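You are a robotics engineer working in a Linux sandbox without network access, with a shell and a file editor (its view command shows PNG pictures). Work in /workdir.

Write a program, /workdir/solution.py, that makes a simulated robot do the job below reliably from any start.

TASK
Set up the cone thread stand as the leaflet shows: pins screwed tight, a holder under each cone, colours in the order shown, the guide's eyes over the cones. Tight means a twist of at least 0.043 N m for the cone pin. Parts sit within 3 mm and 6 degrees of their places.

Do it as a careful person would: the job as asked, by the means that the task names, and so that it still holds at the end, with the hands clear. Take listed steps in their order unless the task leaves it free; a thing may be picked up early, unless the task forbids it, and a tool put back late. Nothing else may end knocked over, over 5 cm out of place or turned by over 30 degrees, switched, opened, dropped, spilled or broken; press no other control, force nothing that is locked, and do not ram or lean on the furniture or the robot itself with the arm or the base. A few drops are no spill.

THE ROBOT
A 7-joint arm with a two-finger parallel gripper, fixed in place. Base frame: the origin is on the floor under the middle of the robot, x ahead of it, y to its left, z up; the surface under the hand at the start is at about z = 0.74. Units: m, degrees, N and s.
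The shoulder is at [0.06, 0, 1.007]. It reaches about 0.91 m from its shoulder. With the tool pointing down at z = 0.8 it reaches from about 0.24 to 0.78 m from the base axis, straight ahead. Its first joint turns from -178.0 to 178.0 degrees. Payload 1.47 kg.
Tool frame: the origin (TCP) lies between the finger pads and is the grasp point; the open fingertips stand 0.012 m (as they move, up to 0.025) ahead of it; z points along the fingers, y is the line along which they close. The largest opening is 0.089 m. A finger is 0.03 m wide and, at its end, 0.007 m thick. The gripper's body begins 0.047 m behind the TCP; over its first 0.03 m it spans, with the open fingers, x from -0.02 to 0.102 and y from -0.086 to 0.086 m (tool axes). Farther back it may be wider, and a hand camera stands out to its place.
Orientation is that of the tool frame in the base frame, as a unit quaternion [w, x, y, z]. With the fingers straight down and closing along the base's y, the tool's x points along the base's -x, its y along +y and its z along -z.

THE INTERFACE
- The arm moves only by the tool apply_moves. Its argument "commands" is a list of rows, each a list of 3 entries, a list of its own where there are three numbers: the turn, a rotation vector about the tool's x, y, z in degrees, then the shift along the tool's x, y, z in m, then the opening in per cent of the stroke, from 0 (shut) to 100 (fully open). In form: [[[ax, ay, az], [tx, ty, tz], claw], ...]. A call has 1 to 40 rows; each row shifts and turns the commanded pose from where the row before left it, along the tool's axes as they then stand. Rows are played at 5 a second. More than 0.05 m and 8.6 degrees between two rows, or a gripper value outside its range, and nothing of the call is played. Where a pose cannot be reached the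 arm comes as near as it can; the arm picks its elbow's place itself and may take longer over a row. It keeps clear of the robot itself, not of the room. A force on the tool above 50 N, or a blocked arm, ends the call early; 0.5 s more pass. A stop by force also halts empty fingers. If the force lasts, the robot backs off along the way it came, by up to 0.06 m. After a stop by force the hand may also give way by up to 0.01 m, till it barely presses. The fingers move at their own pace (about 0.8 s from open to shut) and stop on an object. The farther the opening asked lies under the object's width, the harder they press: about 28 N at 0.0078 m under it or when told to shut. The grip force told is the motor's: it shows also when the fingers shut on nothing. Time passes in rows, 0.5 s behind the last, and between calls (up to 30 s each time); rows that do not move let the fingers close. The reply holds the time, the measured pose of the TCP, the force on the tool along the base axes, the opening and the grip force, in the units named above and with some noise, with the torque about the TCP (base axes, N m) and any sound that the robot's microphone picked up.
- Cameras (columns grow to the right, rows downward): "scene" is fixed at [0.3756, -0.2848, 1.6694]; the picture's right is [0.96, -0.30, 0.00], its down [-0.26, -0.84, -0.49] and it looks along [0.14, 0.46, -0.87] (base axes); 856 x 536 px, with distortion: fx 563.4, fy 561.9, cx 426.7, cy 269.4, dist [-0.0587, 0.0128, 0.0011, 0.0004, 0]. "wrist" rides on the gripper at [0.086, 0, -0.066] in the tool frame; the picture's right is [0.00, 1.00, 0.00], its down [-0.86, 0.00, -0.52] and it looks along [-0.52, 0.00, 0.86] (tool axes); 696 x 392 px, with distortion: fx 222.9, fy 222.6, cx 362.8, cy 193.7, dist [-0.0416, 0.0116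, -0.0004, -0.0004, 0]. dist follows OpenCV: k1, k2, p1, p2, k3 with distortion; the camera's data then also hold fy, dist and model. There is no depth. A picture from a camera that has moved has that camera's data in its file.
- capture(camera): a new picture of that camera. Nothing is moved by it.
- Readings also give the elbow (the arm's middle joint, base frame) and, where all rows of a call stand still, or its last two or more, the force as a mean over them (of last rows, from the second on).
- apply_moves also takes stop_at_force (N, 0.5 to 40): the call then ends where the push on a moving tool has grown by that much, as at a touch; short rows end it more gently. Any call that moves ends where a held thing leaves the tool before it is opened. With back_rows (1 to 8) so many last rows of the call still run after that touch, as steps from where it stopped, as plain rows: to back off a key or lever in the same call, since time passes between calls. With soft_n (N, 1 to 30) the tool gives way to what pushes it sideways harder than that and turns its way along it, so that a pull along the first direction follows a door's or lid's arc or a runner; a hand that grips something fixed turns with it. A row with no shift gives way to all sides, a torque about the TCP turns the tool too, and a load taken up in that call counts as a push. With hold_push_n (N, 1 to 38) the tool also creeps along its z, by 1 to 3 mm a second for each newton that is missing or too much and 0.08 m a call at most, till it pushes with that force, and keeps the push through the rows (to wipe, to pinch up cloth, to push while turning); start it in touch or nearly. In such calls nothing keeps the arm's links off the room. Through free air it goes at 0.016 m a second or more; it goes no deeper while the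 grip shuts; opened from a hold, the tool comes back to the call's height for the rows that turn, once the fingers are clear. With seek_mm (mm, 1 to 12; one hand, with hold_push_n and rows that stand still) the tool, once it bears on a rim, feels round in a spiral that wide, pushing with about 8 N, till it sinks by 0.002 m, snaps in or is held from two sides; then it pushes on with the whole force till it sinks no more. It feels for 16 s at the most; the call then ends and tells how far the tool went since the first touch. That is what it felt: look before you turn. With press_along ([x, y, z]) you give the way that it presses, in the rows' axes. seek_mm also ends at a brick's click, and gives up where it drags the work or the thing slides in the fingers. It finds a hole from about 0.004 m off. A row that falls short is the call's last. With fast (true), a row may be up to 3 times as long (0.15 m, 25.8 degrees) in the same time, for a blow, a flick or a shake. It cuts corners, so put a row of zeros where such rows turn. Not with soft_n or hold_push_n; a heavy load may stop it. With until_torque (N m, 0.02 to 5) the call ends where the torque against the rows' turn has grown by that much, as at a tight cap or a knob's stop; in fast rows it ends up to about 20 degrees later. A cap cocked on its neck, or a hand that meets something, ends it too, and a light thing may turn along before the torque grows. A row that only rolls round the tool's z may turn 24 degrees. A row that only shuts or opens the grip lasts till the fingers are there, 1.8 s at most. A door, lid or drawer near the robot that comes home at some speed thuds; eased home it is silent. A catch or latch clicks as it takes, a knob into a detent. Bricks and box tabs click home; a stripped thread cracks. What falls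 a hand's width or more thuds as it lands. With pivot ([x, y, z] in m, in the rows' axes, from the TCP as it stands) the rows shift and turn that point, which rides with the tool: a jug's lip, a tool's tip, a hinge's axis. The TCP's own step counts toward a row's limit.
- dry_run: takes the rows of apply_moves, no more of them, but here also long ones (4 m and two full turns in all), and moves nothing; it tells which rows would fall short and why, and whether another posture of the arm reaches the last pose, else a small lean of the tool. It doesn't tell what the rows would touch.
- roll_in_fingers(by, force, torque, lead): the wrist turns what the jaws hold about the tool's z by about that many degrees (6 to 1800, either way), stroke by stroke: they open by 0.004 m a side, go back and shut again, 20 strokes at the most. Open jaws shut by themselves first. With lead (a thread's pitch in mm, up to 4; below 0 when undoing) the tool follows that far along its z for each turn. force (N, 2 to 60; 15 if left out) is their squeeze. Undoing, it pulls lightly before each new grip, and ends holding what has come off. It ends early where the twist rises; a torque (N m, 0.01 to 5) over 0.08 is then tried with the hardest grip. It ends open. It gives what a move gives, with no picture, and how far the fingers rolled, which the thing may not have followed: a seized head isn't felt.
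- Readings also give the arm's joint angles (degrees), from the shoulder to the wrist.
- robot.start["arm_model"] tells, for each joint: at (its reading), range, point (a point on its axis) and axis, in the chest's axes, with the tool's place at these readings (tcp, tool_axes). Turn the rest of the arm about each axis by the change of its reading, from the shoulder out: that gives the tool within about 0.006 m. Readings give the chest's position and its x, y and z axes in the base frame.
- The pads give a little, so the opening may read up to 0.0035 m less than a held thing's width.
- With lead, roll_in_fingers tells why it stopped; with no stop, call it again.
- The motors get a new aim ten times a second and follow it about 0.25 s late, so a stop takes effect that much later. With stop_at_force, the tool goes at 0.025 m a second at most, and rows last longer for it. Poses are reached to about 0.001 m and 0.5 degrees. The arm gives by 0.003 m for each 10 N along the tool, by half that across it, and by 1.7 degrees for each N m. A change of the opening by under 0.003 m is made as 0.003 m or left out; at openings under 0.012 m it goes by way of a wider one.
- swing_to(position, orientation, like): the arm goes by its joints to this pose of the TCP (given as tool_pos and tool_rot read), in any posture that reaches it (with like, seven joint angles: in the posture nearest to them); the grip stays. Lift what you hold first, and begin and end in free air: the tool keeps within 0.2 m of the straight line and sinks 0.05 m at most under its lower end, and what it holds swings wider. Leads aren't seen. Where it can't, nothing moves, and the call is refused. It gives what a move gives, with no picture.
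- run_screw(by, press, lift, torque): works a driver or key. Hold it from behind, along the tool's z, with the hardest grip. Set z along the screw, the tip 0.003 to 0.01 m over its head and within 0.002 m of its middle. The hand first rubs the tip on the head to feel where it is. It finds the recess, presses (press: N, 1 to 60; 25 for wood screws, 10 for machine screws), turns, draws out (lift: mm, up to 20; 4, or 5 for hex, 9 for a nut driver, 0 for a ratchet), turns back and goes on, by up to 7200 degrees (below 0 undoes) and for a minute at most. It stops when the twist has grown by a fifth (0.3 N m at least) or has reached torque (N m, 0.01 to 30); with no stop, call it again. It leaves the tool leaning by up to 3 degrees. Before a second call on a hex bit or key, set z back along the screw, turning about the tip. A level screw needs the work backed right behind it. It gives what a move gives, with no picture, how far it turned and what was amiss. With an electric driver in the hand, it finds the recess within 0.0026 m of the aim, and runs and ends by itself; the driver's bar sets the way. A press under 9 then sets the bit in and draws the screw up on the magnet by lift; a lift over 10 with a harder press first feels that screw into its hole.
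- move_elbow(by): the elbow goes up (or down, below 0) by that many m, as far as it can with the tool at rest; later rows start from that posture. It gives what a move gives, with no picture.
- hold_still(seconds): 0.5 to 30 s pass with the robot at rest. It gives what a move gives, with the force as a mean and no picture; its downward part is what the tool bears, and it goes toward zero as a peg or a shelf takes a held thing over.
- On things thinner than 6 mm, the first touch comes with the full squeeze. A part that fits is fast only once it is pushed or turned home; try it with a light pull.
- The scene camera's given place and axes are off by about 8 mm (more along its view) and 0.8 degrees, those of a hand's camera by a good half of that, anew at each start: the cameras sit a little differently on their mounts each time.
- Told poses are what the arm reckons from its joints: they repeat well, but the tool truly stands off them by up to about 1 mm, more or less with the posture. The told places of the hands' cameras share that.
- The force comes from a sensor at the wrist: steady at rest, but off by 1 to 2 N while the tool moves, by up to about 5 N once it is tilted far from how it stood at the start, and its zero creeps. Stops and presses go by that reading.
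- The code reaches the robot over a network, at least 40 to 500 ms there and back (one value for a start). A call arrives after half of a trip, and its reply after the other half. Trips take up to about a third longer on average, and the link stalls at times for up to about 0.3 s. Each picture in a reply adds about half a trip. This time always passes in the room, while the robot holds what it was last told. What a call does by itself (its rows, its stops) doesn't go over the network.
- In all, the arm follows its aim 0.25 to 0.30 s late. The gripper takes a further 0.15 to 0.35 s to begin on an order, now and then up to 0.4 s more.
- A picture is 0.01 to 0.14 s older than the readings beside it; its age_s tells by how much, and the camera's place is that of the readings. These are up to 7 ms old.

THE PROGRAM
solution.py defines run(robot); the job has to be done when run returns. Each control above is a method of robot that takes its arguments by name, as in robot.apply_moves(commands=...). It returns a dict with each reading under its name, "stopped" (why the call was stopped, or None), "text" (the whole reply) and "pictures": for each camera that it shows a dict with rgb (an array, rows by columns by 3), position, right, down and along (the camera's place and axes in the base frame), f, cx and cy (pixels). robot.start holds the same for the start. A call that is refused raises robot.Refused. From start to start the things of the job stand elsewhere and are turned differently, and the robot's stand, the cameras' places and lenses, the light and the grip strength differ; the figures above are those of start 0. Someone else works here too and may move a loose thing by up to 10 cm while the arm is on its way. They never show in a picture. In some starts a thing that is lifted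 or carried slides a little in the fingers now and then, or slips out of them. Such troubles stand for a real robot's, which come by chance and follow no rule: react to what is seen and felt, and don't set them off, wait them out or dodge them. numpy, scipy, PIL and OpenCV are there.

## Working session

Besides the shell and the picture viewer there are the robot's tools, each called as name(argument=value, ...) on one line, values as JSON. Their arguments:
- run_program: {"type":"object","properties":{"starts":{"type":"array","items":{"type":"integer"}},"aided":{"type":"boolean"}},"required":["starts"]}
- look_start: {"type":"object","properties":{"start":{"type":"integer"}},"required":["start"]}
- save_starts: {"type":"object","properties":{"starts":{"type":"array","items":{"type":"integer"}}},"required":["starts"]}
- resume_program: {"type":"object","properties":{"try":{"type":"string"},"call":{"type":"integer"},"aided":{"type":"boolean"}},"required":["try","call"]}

Start 0 reads:
t: 0.0
tool_pos: [0.4169, 0.264, 1.0831]
tool_rot: [0.0, 0.0, 1.0, 0.0]
ft_force: [0.0, 0.0, 0.0]
moment: [0.0, 0.0, 0.0]
grip_width: 0.0887
finger_force: 0.1
joint angles: [36.3, -6.8, 0.1, 105.4, 0.0, 81.4, -143.6]
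elbow: [0.0741, 0.0099, 1.304]
chest position: [-0.0, 0.0001, 1.0069]
chest axes: [[1.0, 0.0004, 0.0], [-0.0004, 1.0, 0.0], [0.0, 0.0, 1.0]]
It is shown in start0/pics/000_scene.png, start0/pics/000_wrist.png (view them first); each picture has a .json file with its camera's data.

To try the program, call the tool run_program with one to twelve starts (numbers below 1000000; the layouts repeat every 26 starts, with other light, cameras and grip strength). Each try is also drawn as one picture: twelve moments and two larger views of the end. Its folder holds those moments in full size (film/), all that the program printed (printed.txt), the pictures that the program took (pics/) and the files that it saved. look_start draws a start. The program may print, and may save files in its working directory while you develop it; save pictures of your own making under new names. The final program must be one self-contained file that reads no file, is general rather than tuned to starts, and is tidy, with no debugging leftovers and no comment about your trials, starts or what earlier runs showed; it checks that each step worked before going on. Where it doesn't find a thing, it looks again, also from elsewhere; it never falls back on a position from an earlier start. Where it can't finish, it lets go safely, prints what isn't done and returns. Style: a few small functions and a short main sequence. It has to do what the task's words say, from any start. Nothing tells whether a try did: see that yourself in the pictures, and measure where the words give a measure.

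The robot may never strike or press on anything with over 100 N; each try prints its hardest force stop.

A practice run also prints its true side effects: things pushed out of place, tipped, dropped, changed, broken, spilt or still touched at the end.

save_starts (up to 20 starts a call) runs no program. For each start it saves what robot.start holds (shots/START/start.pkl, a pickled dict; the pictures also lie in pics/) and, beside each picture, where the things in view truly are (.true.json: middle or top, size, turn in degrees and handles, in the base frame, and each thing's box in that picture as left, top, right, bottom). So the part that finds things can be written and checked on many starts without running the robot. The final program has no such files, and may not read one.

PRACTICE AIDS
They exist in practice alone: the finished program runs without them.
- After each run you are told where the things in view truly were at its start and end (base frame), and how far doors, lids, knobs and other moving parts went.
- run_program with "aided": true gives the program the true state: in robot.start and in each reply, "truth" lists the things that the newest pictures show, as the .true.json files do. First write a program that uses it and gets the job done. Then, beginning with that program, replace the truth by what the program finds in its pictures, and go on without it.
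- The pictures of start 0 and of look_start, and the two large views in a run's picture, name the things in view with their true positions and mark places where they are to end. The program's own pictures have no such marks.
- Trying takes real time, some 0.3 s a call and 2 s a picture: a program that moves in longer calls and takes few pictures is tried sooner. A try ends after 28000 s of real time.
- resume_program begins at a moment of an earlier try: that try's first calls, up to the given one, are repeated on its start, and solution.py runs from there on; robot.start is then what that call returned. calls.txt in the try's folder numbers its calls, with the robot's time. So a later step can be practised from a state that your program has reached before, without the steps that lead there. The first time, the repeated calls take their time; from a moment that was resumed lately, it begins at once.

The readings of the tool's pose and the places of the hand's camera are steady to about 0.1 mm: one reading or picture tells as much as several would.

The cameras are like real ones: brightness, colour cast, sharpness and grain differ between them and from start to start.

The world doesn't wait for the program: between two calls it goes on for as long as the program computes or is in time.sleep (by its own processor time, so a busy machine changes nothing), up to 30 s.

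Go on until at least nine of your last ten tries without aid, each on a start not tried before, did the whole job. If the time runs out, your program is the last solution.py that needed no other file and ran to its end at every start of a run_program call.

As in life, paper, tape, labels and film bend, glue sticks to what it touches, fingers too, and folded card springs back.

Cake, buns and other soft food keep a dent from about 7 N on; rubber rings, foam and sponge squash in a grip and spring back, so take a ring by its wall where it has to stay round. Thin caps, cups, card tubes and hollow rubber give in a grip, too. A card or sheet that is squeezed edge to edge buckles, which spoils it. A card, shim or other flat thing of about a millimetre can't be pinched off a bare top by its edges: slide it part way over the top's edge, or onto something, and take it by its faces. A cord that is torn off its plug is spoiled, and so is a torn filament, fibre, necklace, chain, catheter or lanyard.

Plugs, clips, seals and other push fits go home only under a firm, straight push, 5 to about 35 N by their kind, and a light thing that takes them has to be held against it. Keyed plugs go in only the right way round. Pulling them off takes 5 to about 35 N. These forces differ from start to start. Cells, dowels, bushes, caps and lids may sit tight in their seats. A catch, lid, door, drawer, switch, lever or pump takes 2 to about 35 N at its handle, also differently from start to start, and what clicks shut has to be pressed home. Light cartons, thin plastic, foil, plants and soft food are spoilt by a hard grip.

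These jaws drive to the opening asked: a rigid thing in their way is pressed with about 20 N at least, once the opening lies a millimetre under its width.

```bash
cd /workdir; ls -laR . | head -50; cat start0/pics/*.json; nproc; free -g; python3 -c "import cv2, scipy, numpy; print(cv2.__version__, scipy.__version__, numpy.__version__)"
```

```text
.:
total 16
drwxr-xr-x  4 agent agent 4096 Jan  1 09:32 .
drwxr-xr-x 22 root  root  4096 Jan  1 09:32 ..
drwxr-xr-x  2 agent agent 4096 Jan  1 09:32 pics
drwxr-xr-x  3 agent agent 4096 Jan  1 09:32 start0

./pics:
total 8
drwxr-xr-x 2 agent agent 4096 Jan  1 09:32 .
drwxr-xr-x 4 agent agent 4096 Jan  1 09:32 ..

./start0:
total 12
drwxr-xr-x 3 agent agent 4096 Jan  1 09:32 .
drwxr-xr-x 4 agent agent 4096 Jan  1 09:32 ..
drwxr-xr-x 2 agent agent 4096 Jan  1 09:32 pics

./start0/pics:
total 1116
drwxr-xr-x 2 agent agent   4096 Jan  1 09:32 .
drwxr-xr-x 3 agent agent   4096 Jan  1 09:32 ..
-rw-r--r-- 1 agent agent    276 Jan  1  1970 000_scene.json
-rw-r--r-- 1 agent agent 689806 Jan  1  1970 000_scene.png
-rw-r--r-- 1 agent agent    276 Jan  1  1970 000_wrist.json
-rw-r--r-- 1 agent agent 434056 Jan  1  1970 000_wrist.png
{"position": [0.3756, -0.2848, 1.6694], "right": [0.9552, -0.296, 0.0], "down": [-0.2588, -0.8351, -0.4855], "along": [0.1437, 0.4637, -0.8743], "f": 563.4, "cx": 426.7, "cy": 269.4, "fy": 561.9, "dist": [-0.0587, 0.0128, 0.0011, 0.0004, 0], "model": "radial", "age_s": 0.026}{"position": [0.3301, 0.263, 1.1483], "right": [-0.0005, 1.0, -0.0005], "down": [0.8562, 0.0007, 0.5167], "along": [0.5167, -0.0001, -0.8562], "f": 222.9, "cx": 362.8, "cy": 193.7, "fy": 222.6, "dist": [-0.0416, 0.0116, -0.0004, -0.0004, 0], "model": "radial", "age_s": 0.016}2
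               total        used        free      shared  buff/cache   available
Mem:               3           0           3           0           0           3
Swap:              0           0           0
4.12.0 1.16.1 2.3.5
```

View /workdir/start0/pics/000_scene.png

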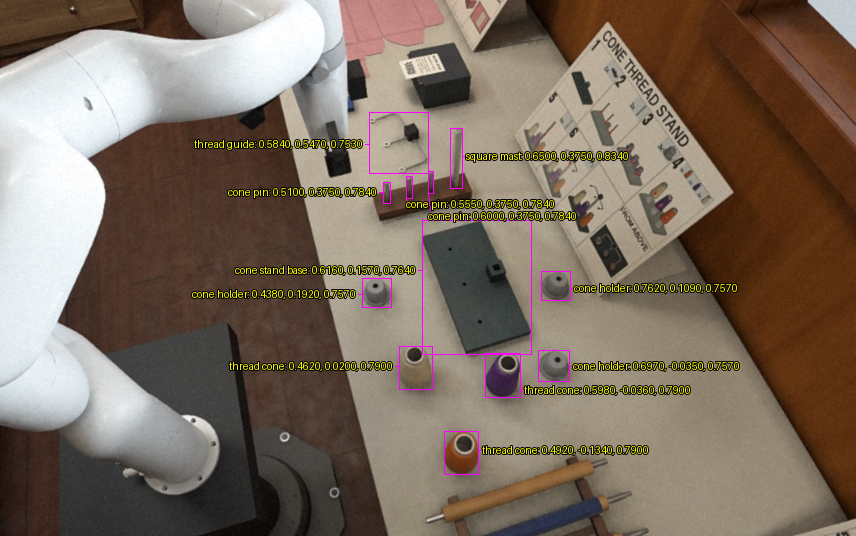

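View /workdir/start0/pics/000_wrist.png

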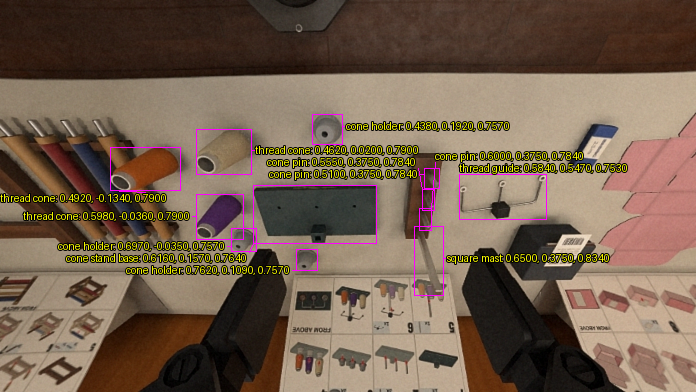

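save_starts(starts=[0,1,2,3,4,5,6,7,8,9,10,11,12])

```text
shots/0: start.pkl, pics/000_scene.true.json, pics/000_wrist.true.json
shots/1: start.pkl, pics/000_scene.true.json, pics/000_wrist.true.json
shots/2: start.pkl, pics/000_scene.true.json, pics/000_wrist.true.json
shots/3: start.pkl, pics/000_scene.true.json, pics/000_wrist.true.json
shots/4: start.pkl, pics/000_scene.true.json, pics/000_wrist.true.json
shots/5: start.pkl, pics/000_scene.true.json, pics/000_wrist.true.json
shots/6: start.pkl, pics/000_scene.true.json, pics/000_wrist.true.json
shots/7: start.pkl, pics/000_scene.true.json, pics/000_wrist.true.json
shots/8: start.pkl, pics/000_scene.true.json, pics/000_wrist.true.json
shots/9: start.pkl, pics/000_scene.true.json, pics/000_wrist.true.json
shots/10: start.pkl, pics/000_scene.true.json, pics/000_wrist.true.json
shots/11: start.pkl, pics/000_scene.true.json, pics/000_wrist.true.json
shots/12: start.pkl, pics/000_scene.true.json, pics/000_wrist.true.json
```

look_start(start=1)

```text
t: 0.0
tool_pos: [0.4324, -0.0362, 1.0708]
tool_rot: [0.0, 0.0, 1.0, 0.0]
ft_force: [0.0, 0.0, 0.0]
moment: [0.0, 0.0, 0.0]
grip_width: 0.0887
finger_force: 0.0
joint angles: [74.6, -47.0, -53.3, 117.4, -36.0, 94.2, -151.0]
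elbow: [0.0492, -0.1972, 1.2299]
chest position: [0.0002, -0.0002, 1.0071]
chest axes: [[1.0, 0.0004, 0.0], [-0.0004, 1.0, 0.0], [0.0, 0.0, 1.0]]
pictures: runs/002_start1/pics/000_scene.png, runs/002_start1/pics/000_wrist.png
```

```bash
cd /workdir; ls shots/0 shots/0/pics; cat shots/0/pics/000_scene.true.json; echo; python3 -c "
import pickle
s=pickle.load(open('shots/0/start.pkl','rb'))
for k,v in s.items():
    if k=='pictures':
        for c,p in v.items(): print(c,{a:(b if a!='rgb' else b.shape) for a,b in p.items()})
    else: print(k,v)
"
```

```text
shots/0:
pics
start.pkl

shots/0/pics:
000_scene.json
000_scene.png
000_scene.true.json
000_wrist.json
000_wrist.png
000_wrist.true.json
{"time_s": 0.0, "things": [{"name": "cone stand base", "centre": [0.616, 0.157, 0.764], "size": [0.25, 0.122, 0.048], "yaw": -89.0, "tilt": 0, "foot_top_z": [0.74, 0.788], "box": [422, 220, 531, 354]}, {"name": "cone holder", "centre": [0.438, 0.192, 0.757], "size": [0.052, 0.049, 0.034], "yaw": -43.0, "tilt": 0, "foot_top_z": [0.74, 0.774], "box": [362, 278, 391, 307]}, {"name": "thread cone", "centre": [0.462, 0.02, 0.79], "size": [0.056, 0.056, 0.1], "yaw": -26.0, "tilt": 0, "foot_top_z": [0.74, 0.84], "box": [399, 346, 432, 389]}, {"name": "cone holder", "centre": [0.697, -0.035, 0.757], "size": [0.052, 0.049, 0.034], "yaw": 73.0, "tilt": 0, "foot_top_z": [0.74, 0.774], "box": [538, 350, 569, 381]}, {"name": "thread cone", "centre": [0.598, -0.036, 0.79], "size": [0.056, 0.056, 0.1], "yaw": -150.0, "tilt": 0, "foot_top_z": [0.74, 0.84], "box": [485, 353, 520, 397]}, {"name": "cone holder", "centre": [0.762, 0.109, 0.757], "size": [0.052, 0.049, 0.034], "yaw": -82.0, "tilt": 0, "foot_top_z": [0.74, 0.774], "box": [541, 271, 570, 300]}, {"name": "thread cone", "centre": [0.492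, -0.134, 0.79], "size": [0.056, 0.056, 0.1], "yaw": -65.0, "tilt": 0, "foot_top_z": [0.74, 0.84], "box": [444, 431, 478, 474]}, {"name": "square mast", "centre": [0.65, 0.375, 0.834], "size": [0.012, 0.012, 0.18], "yaw": -90.0, "tilt": 0, "foot_top_z": [0.744, 0.924], "box": [450, 128, 462, 188]}, {"name": "thread guide", "centre": [0.584, 0.547, 0.753], "size": [0.174, 0.079, 0.026], "yaw": -81.0, "tilt": 0, "foot_top_z": [0.74, 0.766], "box": [369, 112, 428, 173]}, {"name": "cone pin", "centre": [0.51, 0.375, 0.784], "size": [0.01, 0.01, 0.081], "yaw": -90.0, "tilt": 0, "foot_top_z": [0.744, 0.825], "box": [383, 182, 390, 203]}, {"name": "cone pin", "centre": [0.555, 0.375, 0.784], "size": [0.01, 0.01, 0.081], "yaw": -90.0, "tilt": 0, "foot_top_z": [0.744, 0.825], "box": [406, 176, 412, 198]}, {"name": "cone pin", "centre": [0.6, 0.375, 0.784], "size": [0.01, 0.01, 0.081], "yaw": -90.0, "tilt": 0, "foot_top_z": [0.744, 0.825], "box": [428, 171, 433, 193]}]}
stopped None
text t: 0.0
tool_pos: [0.4169, 0.264, 1.0831]
tool_rot: [0.0, 0.0, 1.0, 0.0]
ft_force: [0.0, 0.0, 0.0]
moment: [0.0, 0.0, 0.0]
grip_width: 0.0887
finger_force: 0.1
joint angles: [36.3, -6.8, 0.1, 105.4, 0.0, 81.4, -143.6]
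elbow: [0.0741, 0.0099, 1.304]
chest position: [-0.0, 0.0001, 1.0069]
chest axes: [[1.0, 0.0004, 0.0], [-0.0004, 1.0, 0.0], [0.0, 0.0, 1.0]]
t 0.0
tool_pos [0.4169, 0.264, 1.0831]
tool_rot [0.0, 0.0, 1.0, 0.0]
ft_force [0.0, 0.0, 0.0]
moment [0.0, 0.0, 0.0]
grip_width 0.0887
finger_force 0.1
joint angles [36.3, -6.8, 0.1, 105.4, 0.0, 81.4, -143.6]
elbow [0.0741, 0.0099, 1.304]
chest position [-0.0, 0.0001, 1.0069]
chest axes [[1.0, 0.0004, 0.0], [-0.0004, 1.0, 0.0], [0.0, 0.0, 1.0]]
scene {'position': array([ 0.3756, -0.2848,  1.6694]), 'right': array([ 0.9552, -0.296 ,  0.    ]), 'down': array([-0.2588, -0.8351, -0.4855]), 'along': array([ 0.1437,  0.4637, -0.8743]), 'f': 563.4, 'cx': 426.7, 'cy': 269.4, 'fy': 561.9, 'dist': array([-0.0587,  0.0128,  0.0011,  0.0004,  0.    ]), 'model': 'radial', 'age_s': 0.026, 'rgb': (536, 856, 3)}
wrist {'position': array([0.3301, 0.263 , 1.1483]), 'right': array([-5.e-04,  1.e+00, -5.e-04]), 'down': array([8.562e-01, 7.000e-04, 5.167e-01]), 'along': array([ 5.167e-01, -1.000e-04, -8.562e-01]), 'f': 222.9, 'cx': 362.8, 'cy': 193.7, 'fy': 222.6, 'dist': array([-0.0416,  0.0116, -0.0004, -0.0004,  0.    ]), 'model': 'radial', 'age_s': 0.016, 'rgb': (392, 696, 3)}
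arm_model {'at': [36.34, -6.79, 0.11, 105.38, 0.01, 81.35, -143.58], 'range': [[-175.0, 175.0], [-116.0, 118.0], [-175.0, 175.0], [-3.0, 181.0], [-175.0, 175.0], [-95.0, 178.0], [-175.0, 175.0]], 'point': [[0.06, 0.0, 0.0], [0.06, 0.0, 0.0], [0.0321, -0.0205, 0.2909], [0.074, 0.0105, 0.2972], [0.3558, 0.2186, 0.3226], [0.3558, 0.2186, 0.3226], [0.417, 0.2638, 0.2257]], 'axis': [[0.0, 0.0, 1.0], [-0.5926, 0.8055, 0.0], [-0.0952, -0.07, 0.993], [-0.5942, 0.8043, -0.0002], [0.7953, 0.5875, -0.1494], [-0.5941, 0.8044, 0.0], [0.0008, 0.0005, -1.0]], 'slides': [False, False, False, False, False, False, False], 'tcp': [0.4171, 0.2638, 0.0759], 'tool_axes': [[-1.0, -0.0005, -0.0008], [-0.0005, 1.0, 0.0005], [0.0008, 0.0005, -1.0]]}
```

View /workdir/runs/002_start1/pics/000_scene.png

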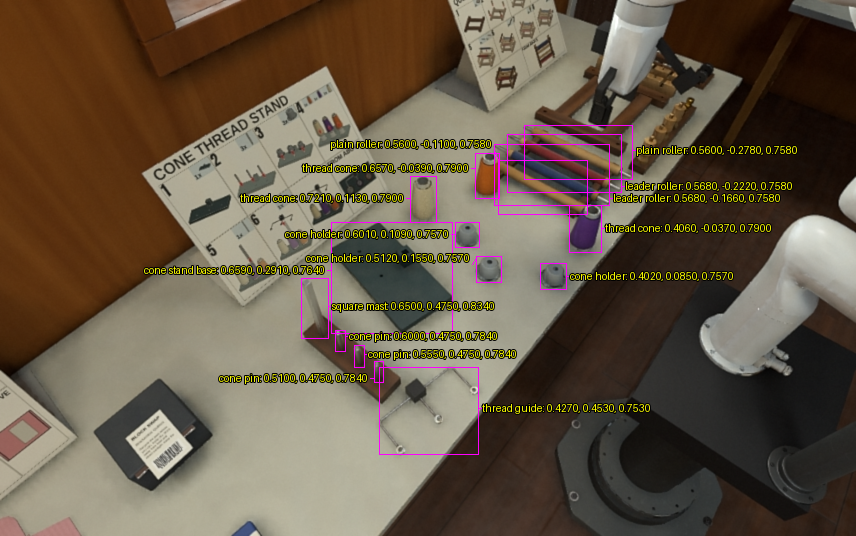

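```bash
cd /workdir; mkdir -p tmp; cat > mont.py <<'E'
import cv2,numpy as np,sys
def mont(files,out,cols=2,scale=1.0):
    ims=[cv2.imread(f) if isinstance(f,str) else f for f in files]
    ims=[cv2.resize(i,None,fx=scale,fy=scale,interpolation=cv2.INTER_CUBIC if scale>1 else cv2.INTER_AREA) for i in ims]
    h=max(i.shape[0] for i in ims);w=max(i.shape[1] for i in ims)
    rows=(len(ims)+cols-1)//cols
    M=np.zeros((rows*h,cols*w,3),np.uint8)
    for k,i in enumerate(ims):
        M[k//cols*h:k//cols*h+i.shape[0],k%cols*w:k%cols*w+i.shape[1]]=i
    cv2.imwrite(out,M)
if __name__=='__main__':
    mont(sys.argv[4:],sys.argv[1],int(sys.argv[2]),float(sys.argv[3]))
E
python3 mont.py tmp/a.png 2 1 shots/{2,3,4,5,6,7}/pics/000_scene.png
python3 - <<'E'
import json,pickle
for s in range(13):
    T={}
    st=pickle.load(open(f'shots/{s}/start.pkl','rb'))
    print('START',s,st['tool_pos'],st['pictures']['scene']['position'],st['pictures']['scene']['f'],st['pictures']['wrist']['f'],st['pictures']['wrist']['rgb'].shape,st['pictures']['scene']['rgb'].shape)
    for c in('scene','wrist'):
        for t in json.load(open(f'shots/{s}/pics/000_{c}.true.json'))['things']:
            T[(t['name'],tuple(t['centre']))]=t
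    for k in sorted(T):
        t=T[k]
        if any(w in k[0] for w in('cone','mast','guide')): print('  ',t['name'],t['centre'],t['size'],t['yaw'],t['tilt']) if s<5 or 'pin' not in k[0] and ('base' in k[0] or 'mast' in k[0] or 'guide' in k[0]) else 0
E
```

```text
START 0 [0.4169, 0.264, 1.0831] [ 0.3756 -0.2848  1.6694] 563.4 222.9 (392, 696, 3) (536, 856, 3)
   cone holder [0.438, 0.192, 0.757] [0.052, 0.049, 0.034] -43.0 0
   cone holder [0.697, -0.035, 0.757] [0.052, 0.049, 0.034] 73.0 0
   cone holder [0.762, 0.109, 0.757] [0.052, 0.049, 0.034] -82.0 0
   cone pin [0.51, 0.375, 0.784] [0.01, 0.01, 0.081] -90.0 0
   cone pin [0.555, 0.375, 0.784] [0.01, 0.01, 0.081] -90.0 0
   cone pin [0.6, 0.375, 0.784] [0.01, 0.01, 0.081] -90.0 0
   cone stand base [0.616, 0.157, 0.764] [0.25, 0.122, 0.048] -89.0 0
   square mast [0.65, 0.375, 0.834] [0.012, 0.012, 0.18] -90.0 0
   thread cone [0.462, 0.02, 0.79] [0.056, 0.056, 0.1] -26.0 0
   thread cone [0.492, -0.134, 0.79] [0.056, 0.056, 0.1] -65.0 0
   thread cone [0.598, -0.036, 0.79] [0.056, 0.056, 0.1] -150.0 0
   thread guide [0.584, 0.547, 0.753] [0.174, 0.079, 0.026] -81.0 0
START 1 [0.4324, -0.0362, 1.0708] [0.2208 0.6954 1.5437] 494.3 222.9 (392, 696, 3) (536, 856, 3)
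   cone holder [0.402, 0.085, 0.757] [0.052, 0.049, 0.034] 83.0 0
   cone holder [0.512, 0.155, 0.757] [0.052, 0.049, 0.034] 79.0 0
   cone holder [0.601, 0.109, 0.757] [0.052, 0.049, 0.034] 14.0 0
   cone pin [0.51, 0.475, 0.784] [0.01, 0.01, 0.081] -90.0 0
   cone pin [0.555, 0.475, 0.784] [0.01, 0.01, 0.081] -90.0 0
   cone pin [0.6, 0.475, 0.784] [0.01, 0.01, 0.081] -90.0 0
   cone stand base [0.659, 0.291, 0.764] [0.25, 0.122, 0.048] 168.0 0
   square mast [0.65, 0.475, 0.834] [0.012, 0.012, 0.18] -90.0 0
   thread cone [0.406, -0.037, 0.79] [0.056, 0.056, 0.1] 106.0 0
   thread cone [0.657, -0.039, 0.79] [0.056, 0.056, 0.1] -173.0 0
   thread cone [0.721, 0.113, 0.79] [0.056, 0.056, 0.1] 102.0 0
   thread guide [0.427, 0.453, 0.753] [0.174, 0.079, 0.026] -100.0 0
START 2 [0.4057, 0.3239, 1.0834] [-0.3803  0.9255  1.3574] 619.4 222.9 (392, 696, 3) (536, 856, 3)
   cone holder [0.268, 0.74, 0.757] [0.052, 0.049, 0.034] 163.0 0
   cone holder [0.358, 0.295, 0.757] [0.052, 0.049, 0.034] 61.0 0
   cone holder [0.368, 0.433, 0.757] [0.052, 0.049, 0.034] -10.0 0
   cone pin [-0.011, 0.661, 0.784] [0.01, 0.01, 0.081] -45.0 0
   cone pin [0.021, 0.693, 0.784] [0.01, 0.01, 0.081] -45.0 0
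   cone pin [0.053, 0.725, 0.784] [0.01, 0.01, 0.081] -45.0 0
   cone stand base [0.212, 0.625, 0.764] [0.25, 0.122, 0.048] 133.0 0
   square mast [0.088, 0.76, 0.834] [0.012, 0.012, 0.18] -45.0 0
   thread cone [0.177, 0.333, 0.79] [0.056, 0.056, 0.1] 24.0 0
   thread cone [0.23, 0.435, 0.79] [0.056, 0.056, 0.1] -142.0 0
   thread cone [0.402, 0.557, 0.79] [0.056, 0.056, 0.1] 13.0 0
   thread guide [0.037, 0.537, 0.753] [0.174, 0.079, 0.026] 79.0 0
START 3 [0.4342, 0.0258, 1.0238] [0.1696 0.7706 1.6506] 576.9 222.9 (392, 696, 3) (536, 856, 3)
   cone holder [0.426, 0.152, 0.757] [0.052, 0.049, 0.034] -119.0 0
   cone holder [0.541, 0.099, 0.757] [0.052, 0.049, 0.034] 13.0 0
   cone holder [0.718, 0.026, 0.757] [0.052, 0.049, 0.034] -129.0 0
   cone pin [0.51, 0.475, 0.784] [0.01, 0.01, 0.081] -90.0 0
   cone pin [0.555, 0.475, 0.784] [0.01, 0.01, 0.081] -90.0 0
   cone pin [0.6, 0.475, 0.784] [0.01, 0.01, 0.081] -90.0 0
   cone stand base [0.572, 0.304, 0.764] [0.25, 0.122, 0.048] -93.0 0
   square mast [0.65, 0.475, 0.834] [0.012, 0.012, 0.18] -90.0 0
   thread cone [0.426, 0.363, 0.79] [0.056, 0.056, 0.1] 50.0 0
   thread cone [0.565, 0.013, 0.79] [0.056, 0.056, 0.1] -71.0 0
   thread cone [0.721, 0.287, 0.79] [0.056, 0.056, 0.1] 11.0 0
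   thread guide [0.62, 0.652, 0.753] [0.174, 0.079, 0.026] 176.0 0
START 4 [0.4982, -0.0144, 0.9931] [0.2068 1.2425 1.5077] 679.8 222.9 (392, 696, 3) (536, 856, 3)
   cone holder [0.622, -0.016, 0.757] [0.052, 0.049, 0.034] -56.0 0
   cone holder [0.702, 0.151, 0.757] [0.052, 0.049, 0.034] 92.0 0
   cone holder [0.75, 0.061, 0.757] [0.052, 0.049, 0.034] 142.0 0
   cone pin [0.51, 0.425, 0.784] [0.01, 0.01, 0.081] -90.0 0
   cone pin [0.555, 0.425, 0.784] [0.01, 0.01, 0.081] -90.0 0
   cone pin [0.6, 0.425, 0.784] [0.01, 0.01, 0.081] -90.0 0
   cone stand base [0.515, 0.236, 0.764] [0.25, 0.122, 0.048] -118.0 0
   square mast [0.65, 0.425, 0.834] [0.012, 0.012, 0.18] -90.0 0
   thread cone [0.506, -0.037, 0.79] [0.056, 0.056, 0.1] -62.0 0
   thread cone [0.723, -0.055, 0.79] [0.056, 0.056, 0.1] -173.0 0
   thread cone [0.743, 0.355, 0.79] [0.056, 0.056, 0.1] -12.0 0
   thread guide [0.54, 0.54, 0.753] [0.174, 0.079, 0.026] 4.0 0
START 5 [0.2214, 0.4274, 1.0381] [ 0.121  -0.1559  1.68  ] 567.7 222.9 (392, 696, 3) (536, 856, 3)
   cone stand base [0.611, 0.219, 0.764] [0.25, 0.122, 0.048] 84.0 0
   square mast [0.65, 0.425, 0.834] [0.012, 0.012, 0.18] -90.0 0
   thread guide [0.599, 0.557, 0.753] [0.174, 0.079, 0.026] -115.0 0
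START 6 [0.0988, 0.4822, 1.0249] [ 0.4193 -0.2493  1.3445] 670.5 222.9 (392, 696, 3) (536, 856, 3)
   cone stand base [0.261, 0.448, 0.764] [0.25, 0.122, 0.048] 39.0 0
   square mast [0.23, 0.619, 0.834] [0.012, 0.012, 0.18] -45.0 0
   thread guide [0.094, 0.639, 0.753] [0.174, 0.079, 0.026] 18.0 0
START 7 [0.4778, 0.0057, 0.9955] [-0.2275  0.9384  1.6166] 679.8 222.9 (392, 696, 3) (536, 856, 3)
   cone stand base [0.547, 0.238, 0.764] [0.25, 0.122, 0.048] -86.0 0
   square mast [0.6, 0.425, 0.834] [0.012, 0.012, 0.18] -90.0 0
   thread guide [0.415, 0.503, 0.753] [0.174, 0.079, 0.026] 2.0 0
START 8 [0.4456, 0.2938, 1.0159] [0.2759 0.822  1.6179] 540.4 222.9 (392, 696, 3) (536, 856, 3)
   cone stand base [0.562, 0.254, 0.764] [0.25, 0.122, 0.048] -147.0 0
   square mast [0.6, 0.475, 0.834] [0.012, 0.012, 0.18] -90.0 0
   thread guide [0.649, 0.622, 0.753] [0.174, 0.079, 0.026] -165.0 0
START 9 [0.453, -0.0953, 1.0249] [0.0321 1.1609 1.7207] 679.8 222.9 (392, 696, 3) (536, 856, 3)
   cone stand base [0.596, 0.384, 0.764] [0.25, 0.122, 0.048] 179.0 0
   square mast [0.6, 0.475, 0.834] [0.012, 0.012, 0.18] -90.0 0
   thread guide [0.513, 0.645, 0.753] [0.174, 0.079, 0.026] 107.0 0
START 10 [0.1023, 0.4089, 1.0426] [0.19   1.0158 1.4248] 626.4 222.9 (392, 696, 3) (536, 856, 3)
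   cone stand base [0.521, 0.313, 0.764] [0.25, 0.122, 0.048] -97.0 0
   square mast [0.6, 0.475, 0.834] [0.012, 0.012, 0.18] -90.0 0
   thread guide [0.543, 0.621, 0.753] [0.174, 0.079, 0.026] -16.0 0
START 11 [0.3439, 0.3206, 0.9831] [-0.284   0.7751  1.4131] 549.6 222.9 (392, 696, 3) (536, 856, 3)
   cone stand base [0.345, 0.371, 0.764] [0.25, 0.122, 0.048] -49.0 0
   square mast [0.301, 0.548, 0.834] [0.012, 0.012, 0.18] -45.0 0
   thread guide [0.17, 0.612, 0.753] [0.174, 0.079, 0.026] -168.0 0
START 12 [0.3966, 0.1231, 1.0456] [0.0335 0.7327 1.5283] 594.2 222.9 (392, 696, 3) (536, 856, 3)
   cone stand base [0.486, 0.235, 0.764] [0.25, 0.122, 0.048] 166.0 0
   square mast [0.6, 0.475, 0.834] [0.012, 0.012, 0.18] -90.0 0
   thread guide [0.525, 0.609, 0.753] [0.174, 0.079, 0.026] 73.0 0
```

View /workdir/tmp/a.png

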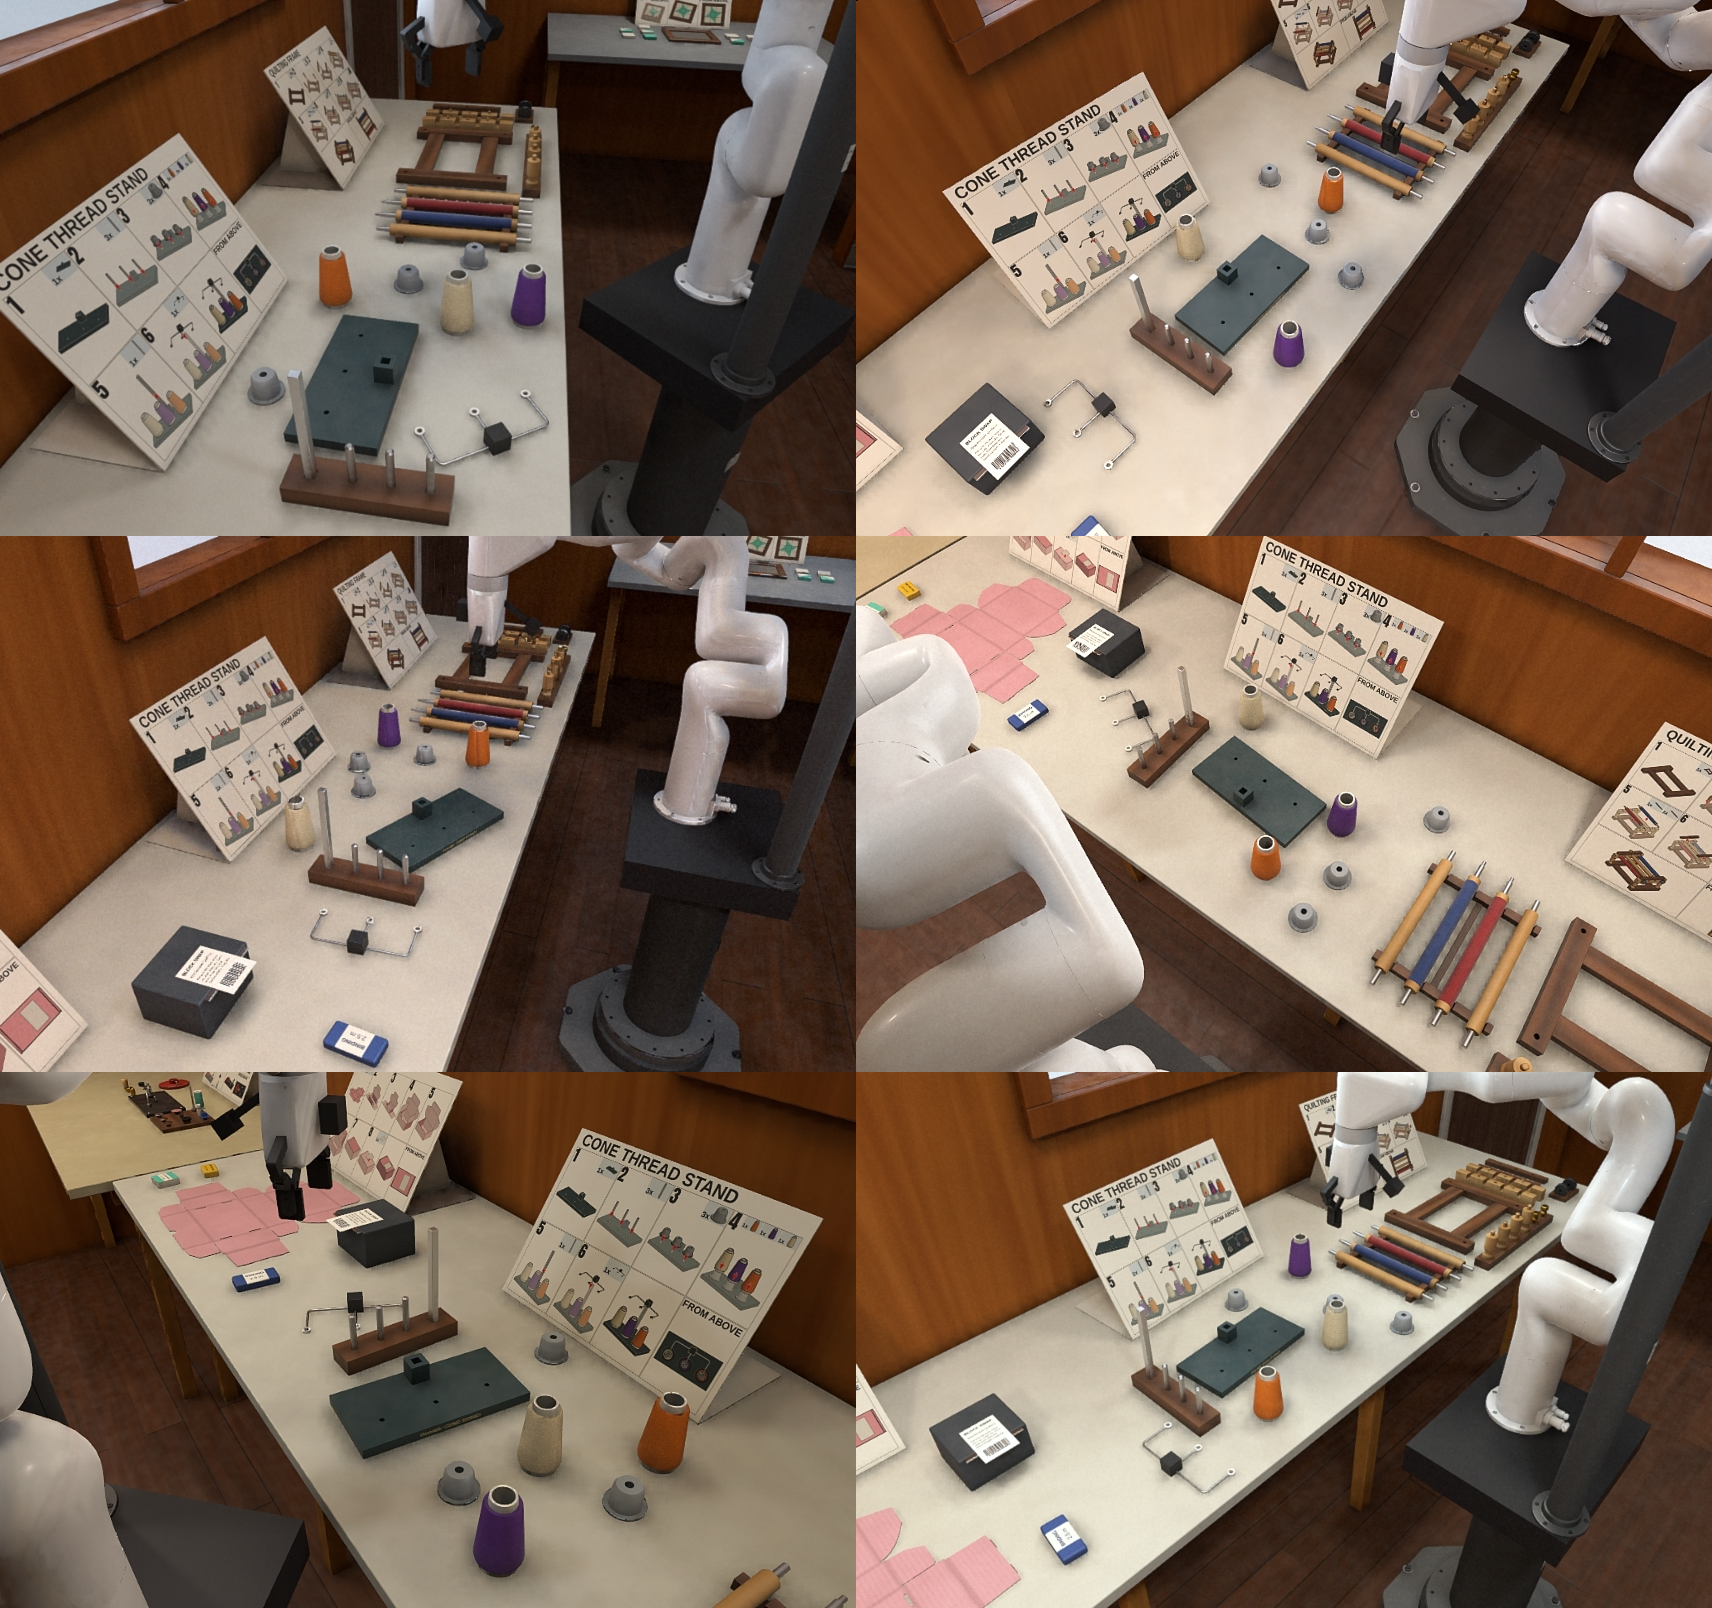

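```bash
cd /workdir; python3 - <<'E'
import cv2
im=cv2.imread('shots/6/pics/000_scene.png')
cv2.imwrite('tmp/a.png',cv2.resize(im[40:360,490:840],None,fx=4,fy=4,interpolation=cv2.INTER_CUBIC))
E
python3 mont.py tmp/b.png 2 1 shots/{8,9,10,11,12,0}/pics/000_scene.png
python3 mont.py tmp/c.png 3 0.9 shots/{1,2,3,4,5,6,7,8,9,10,11,12}/pics/000_wrist.png
```

```text
(no output)
```

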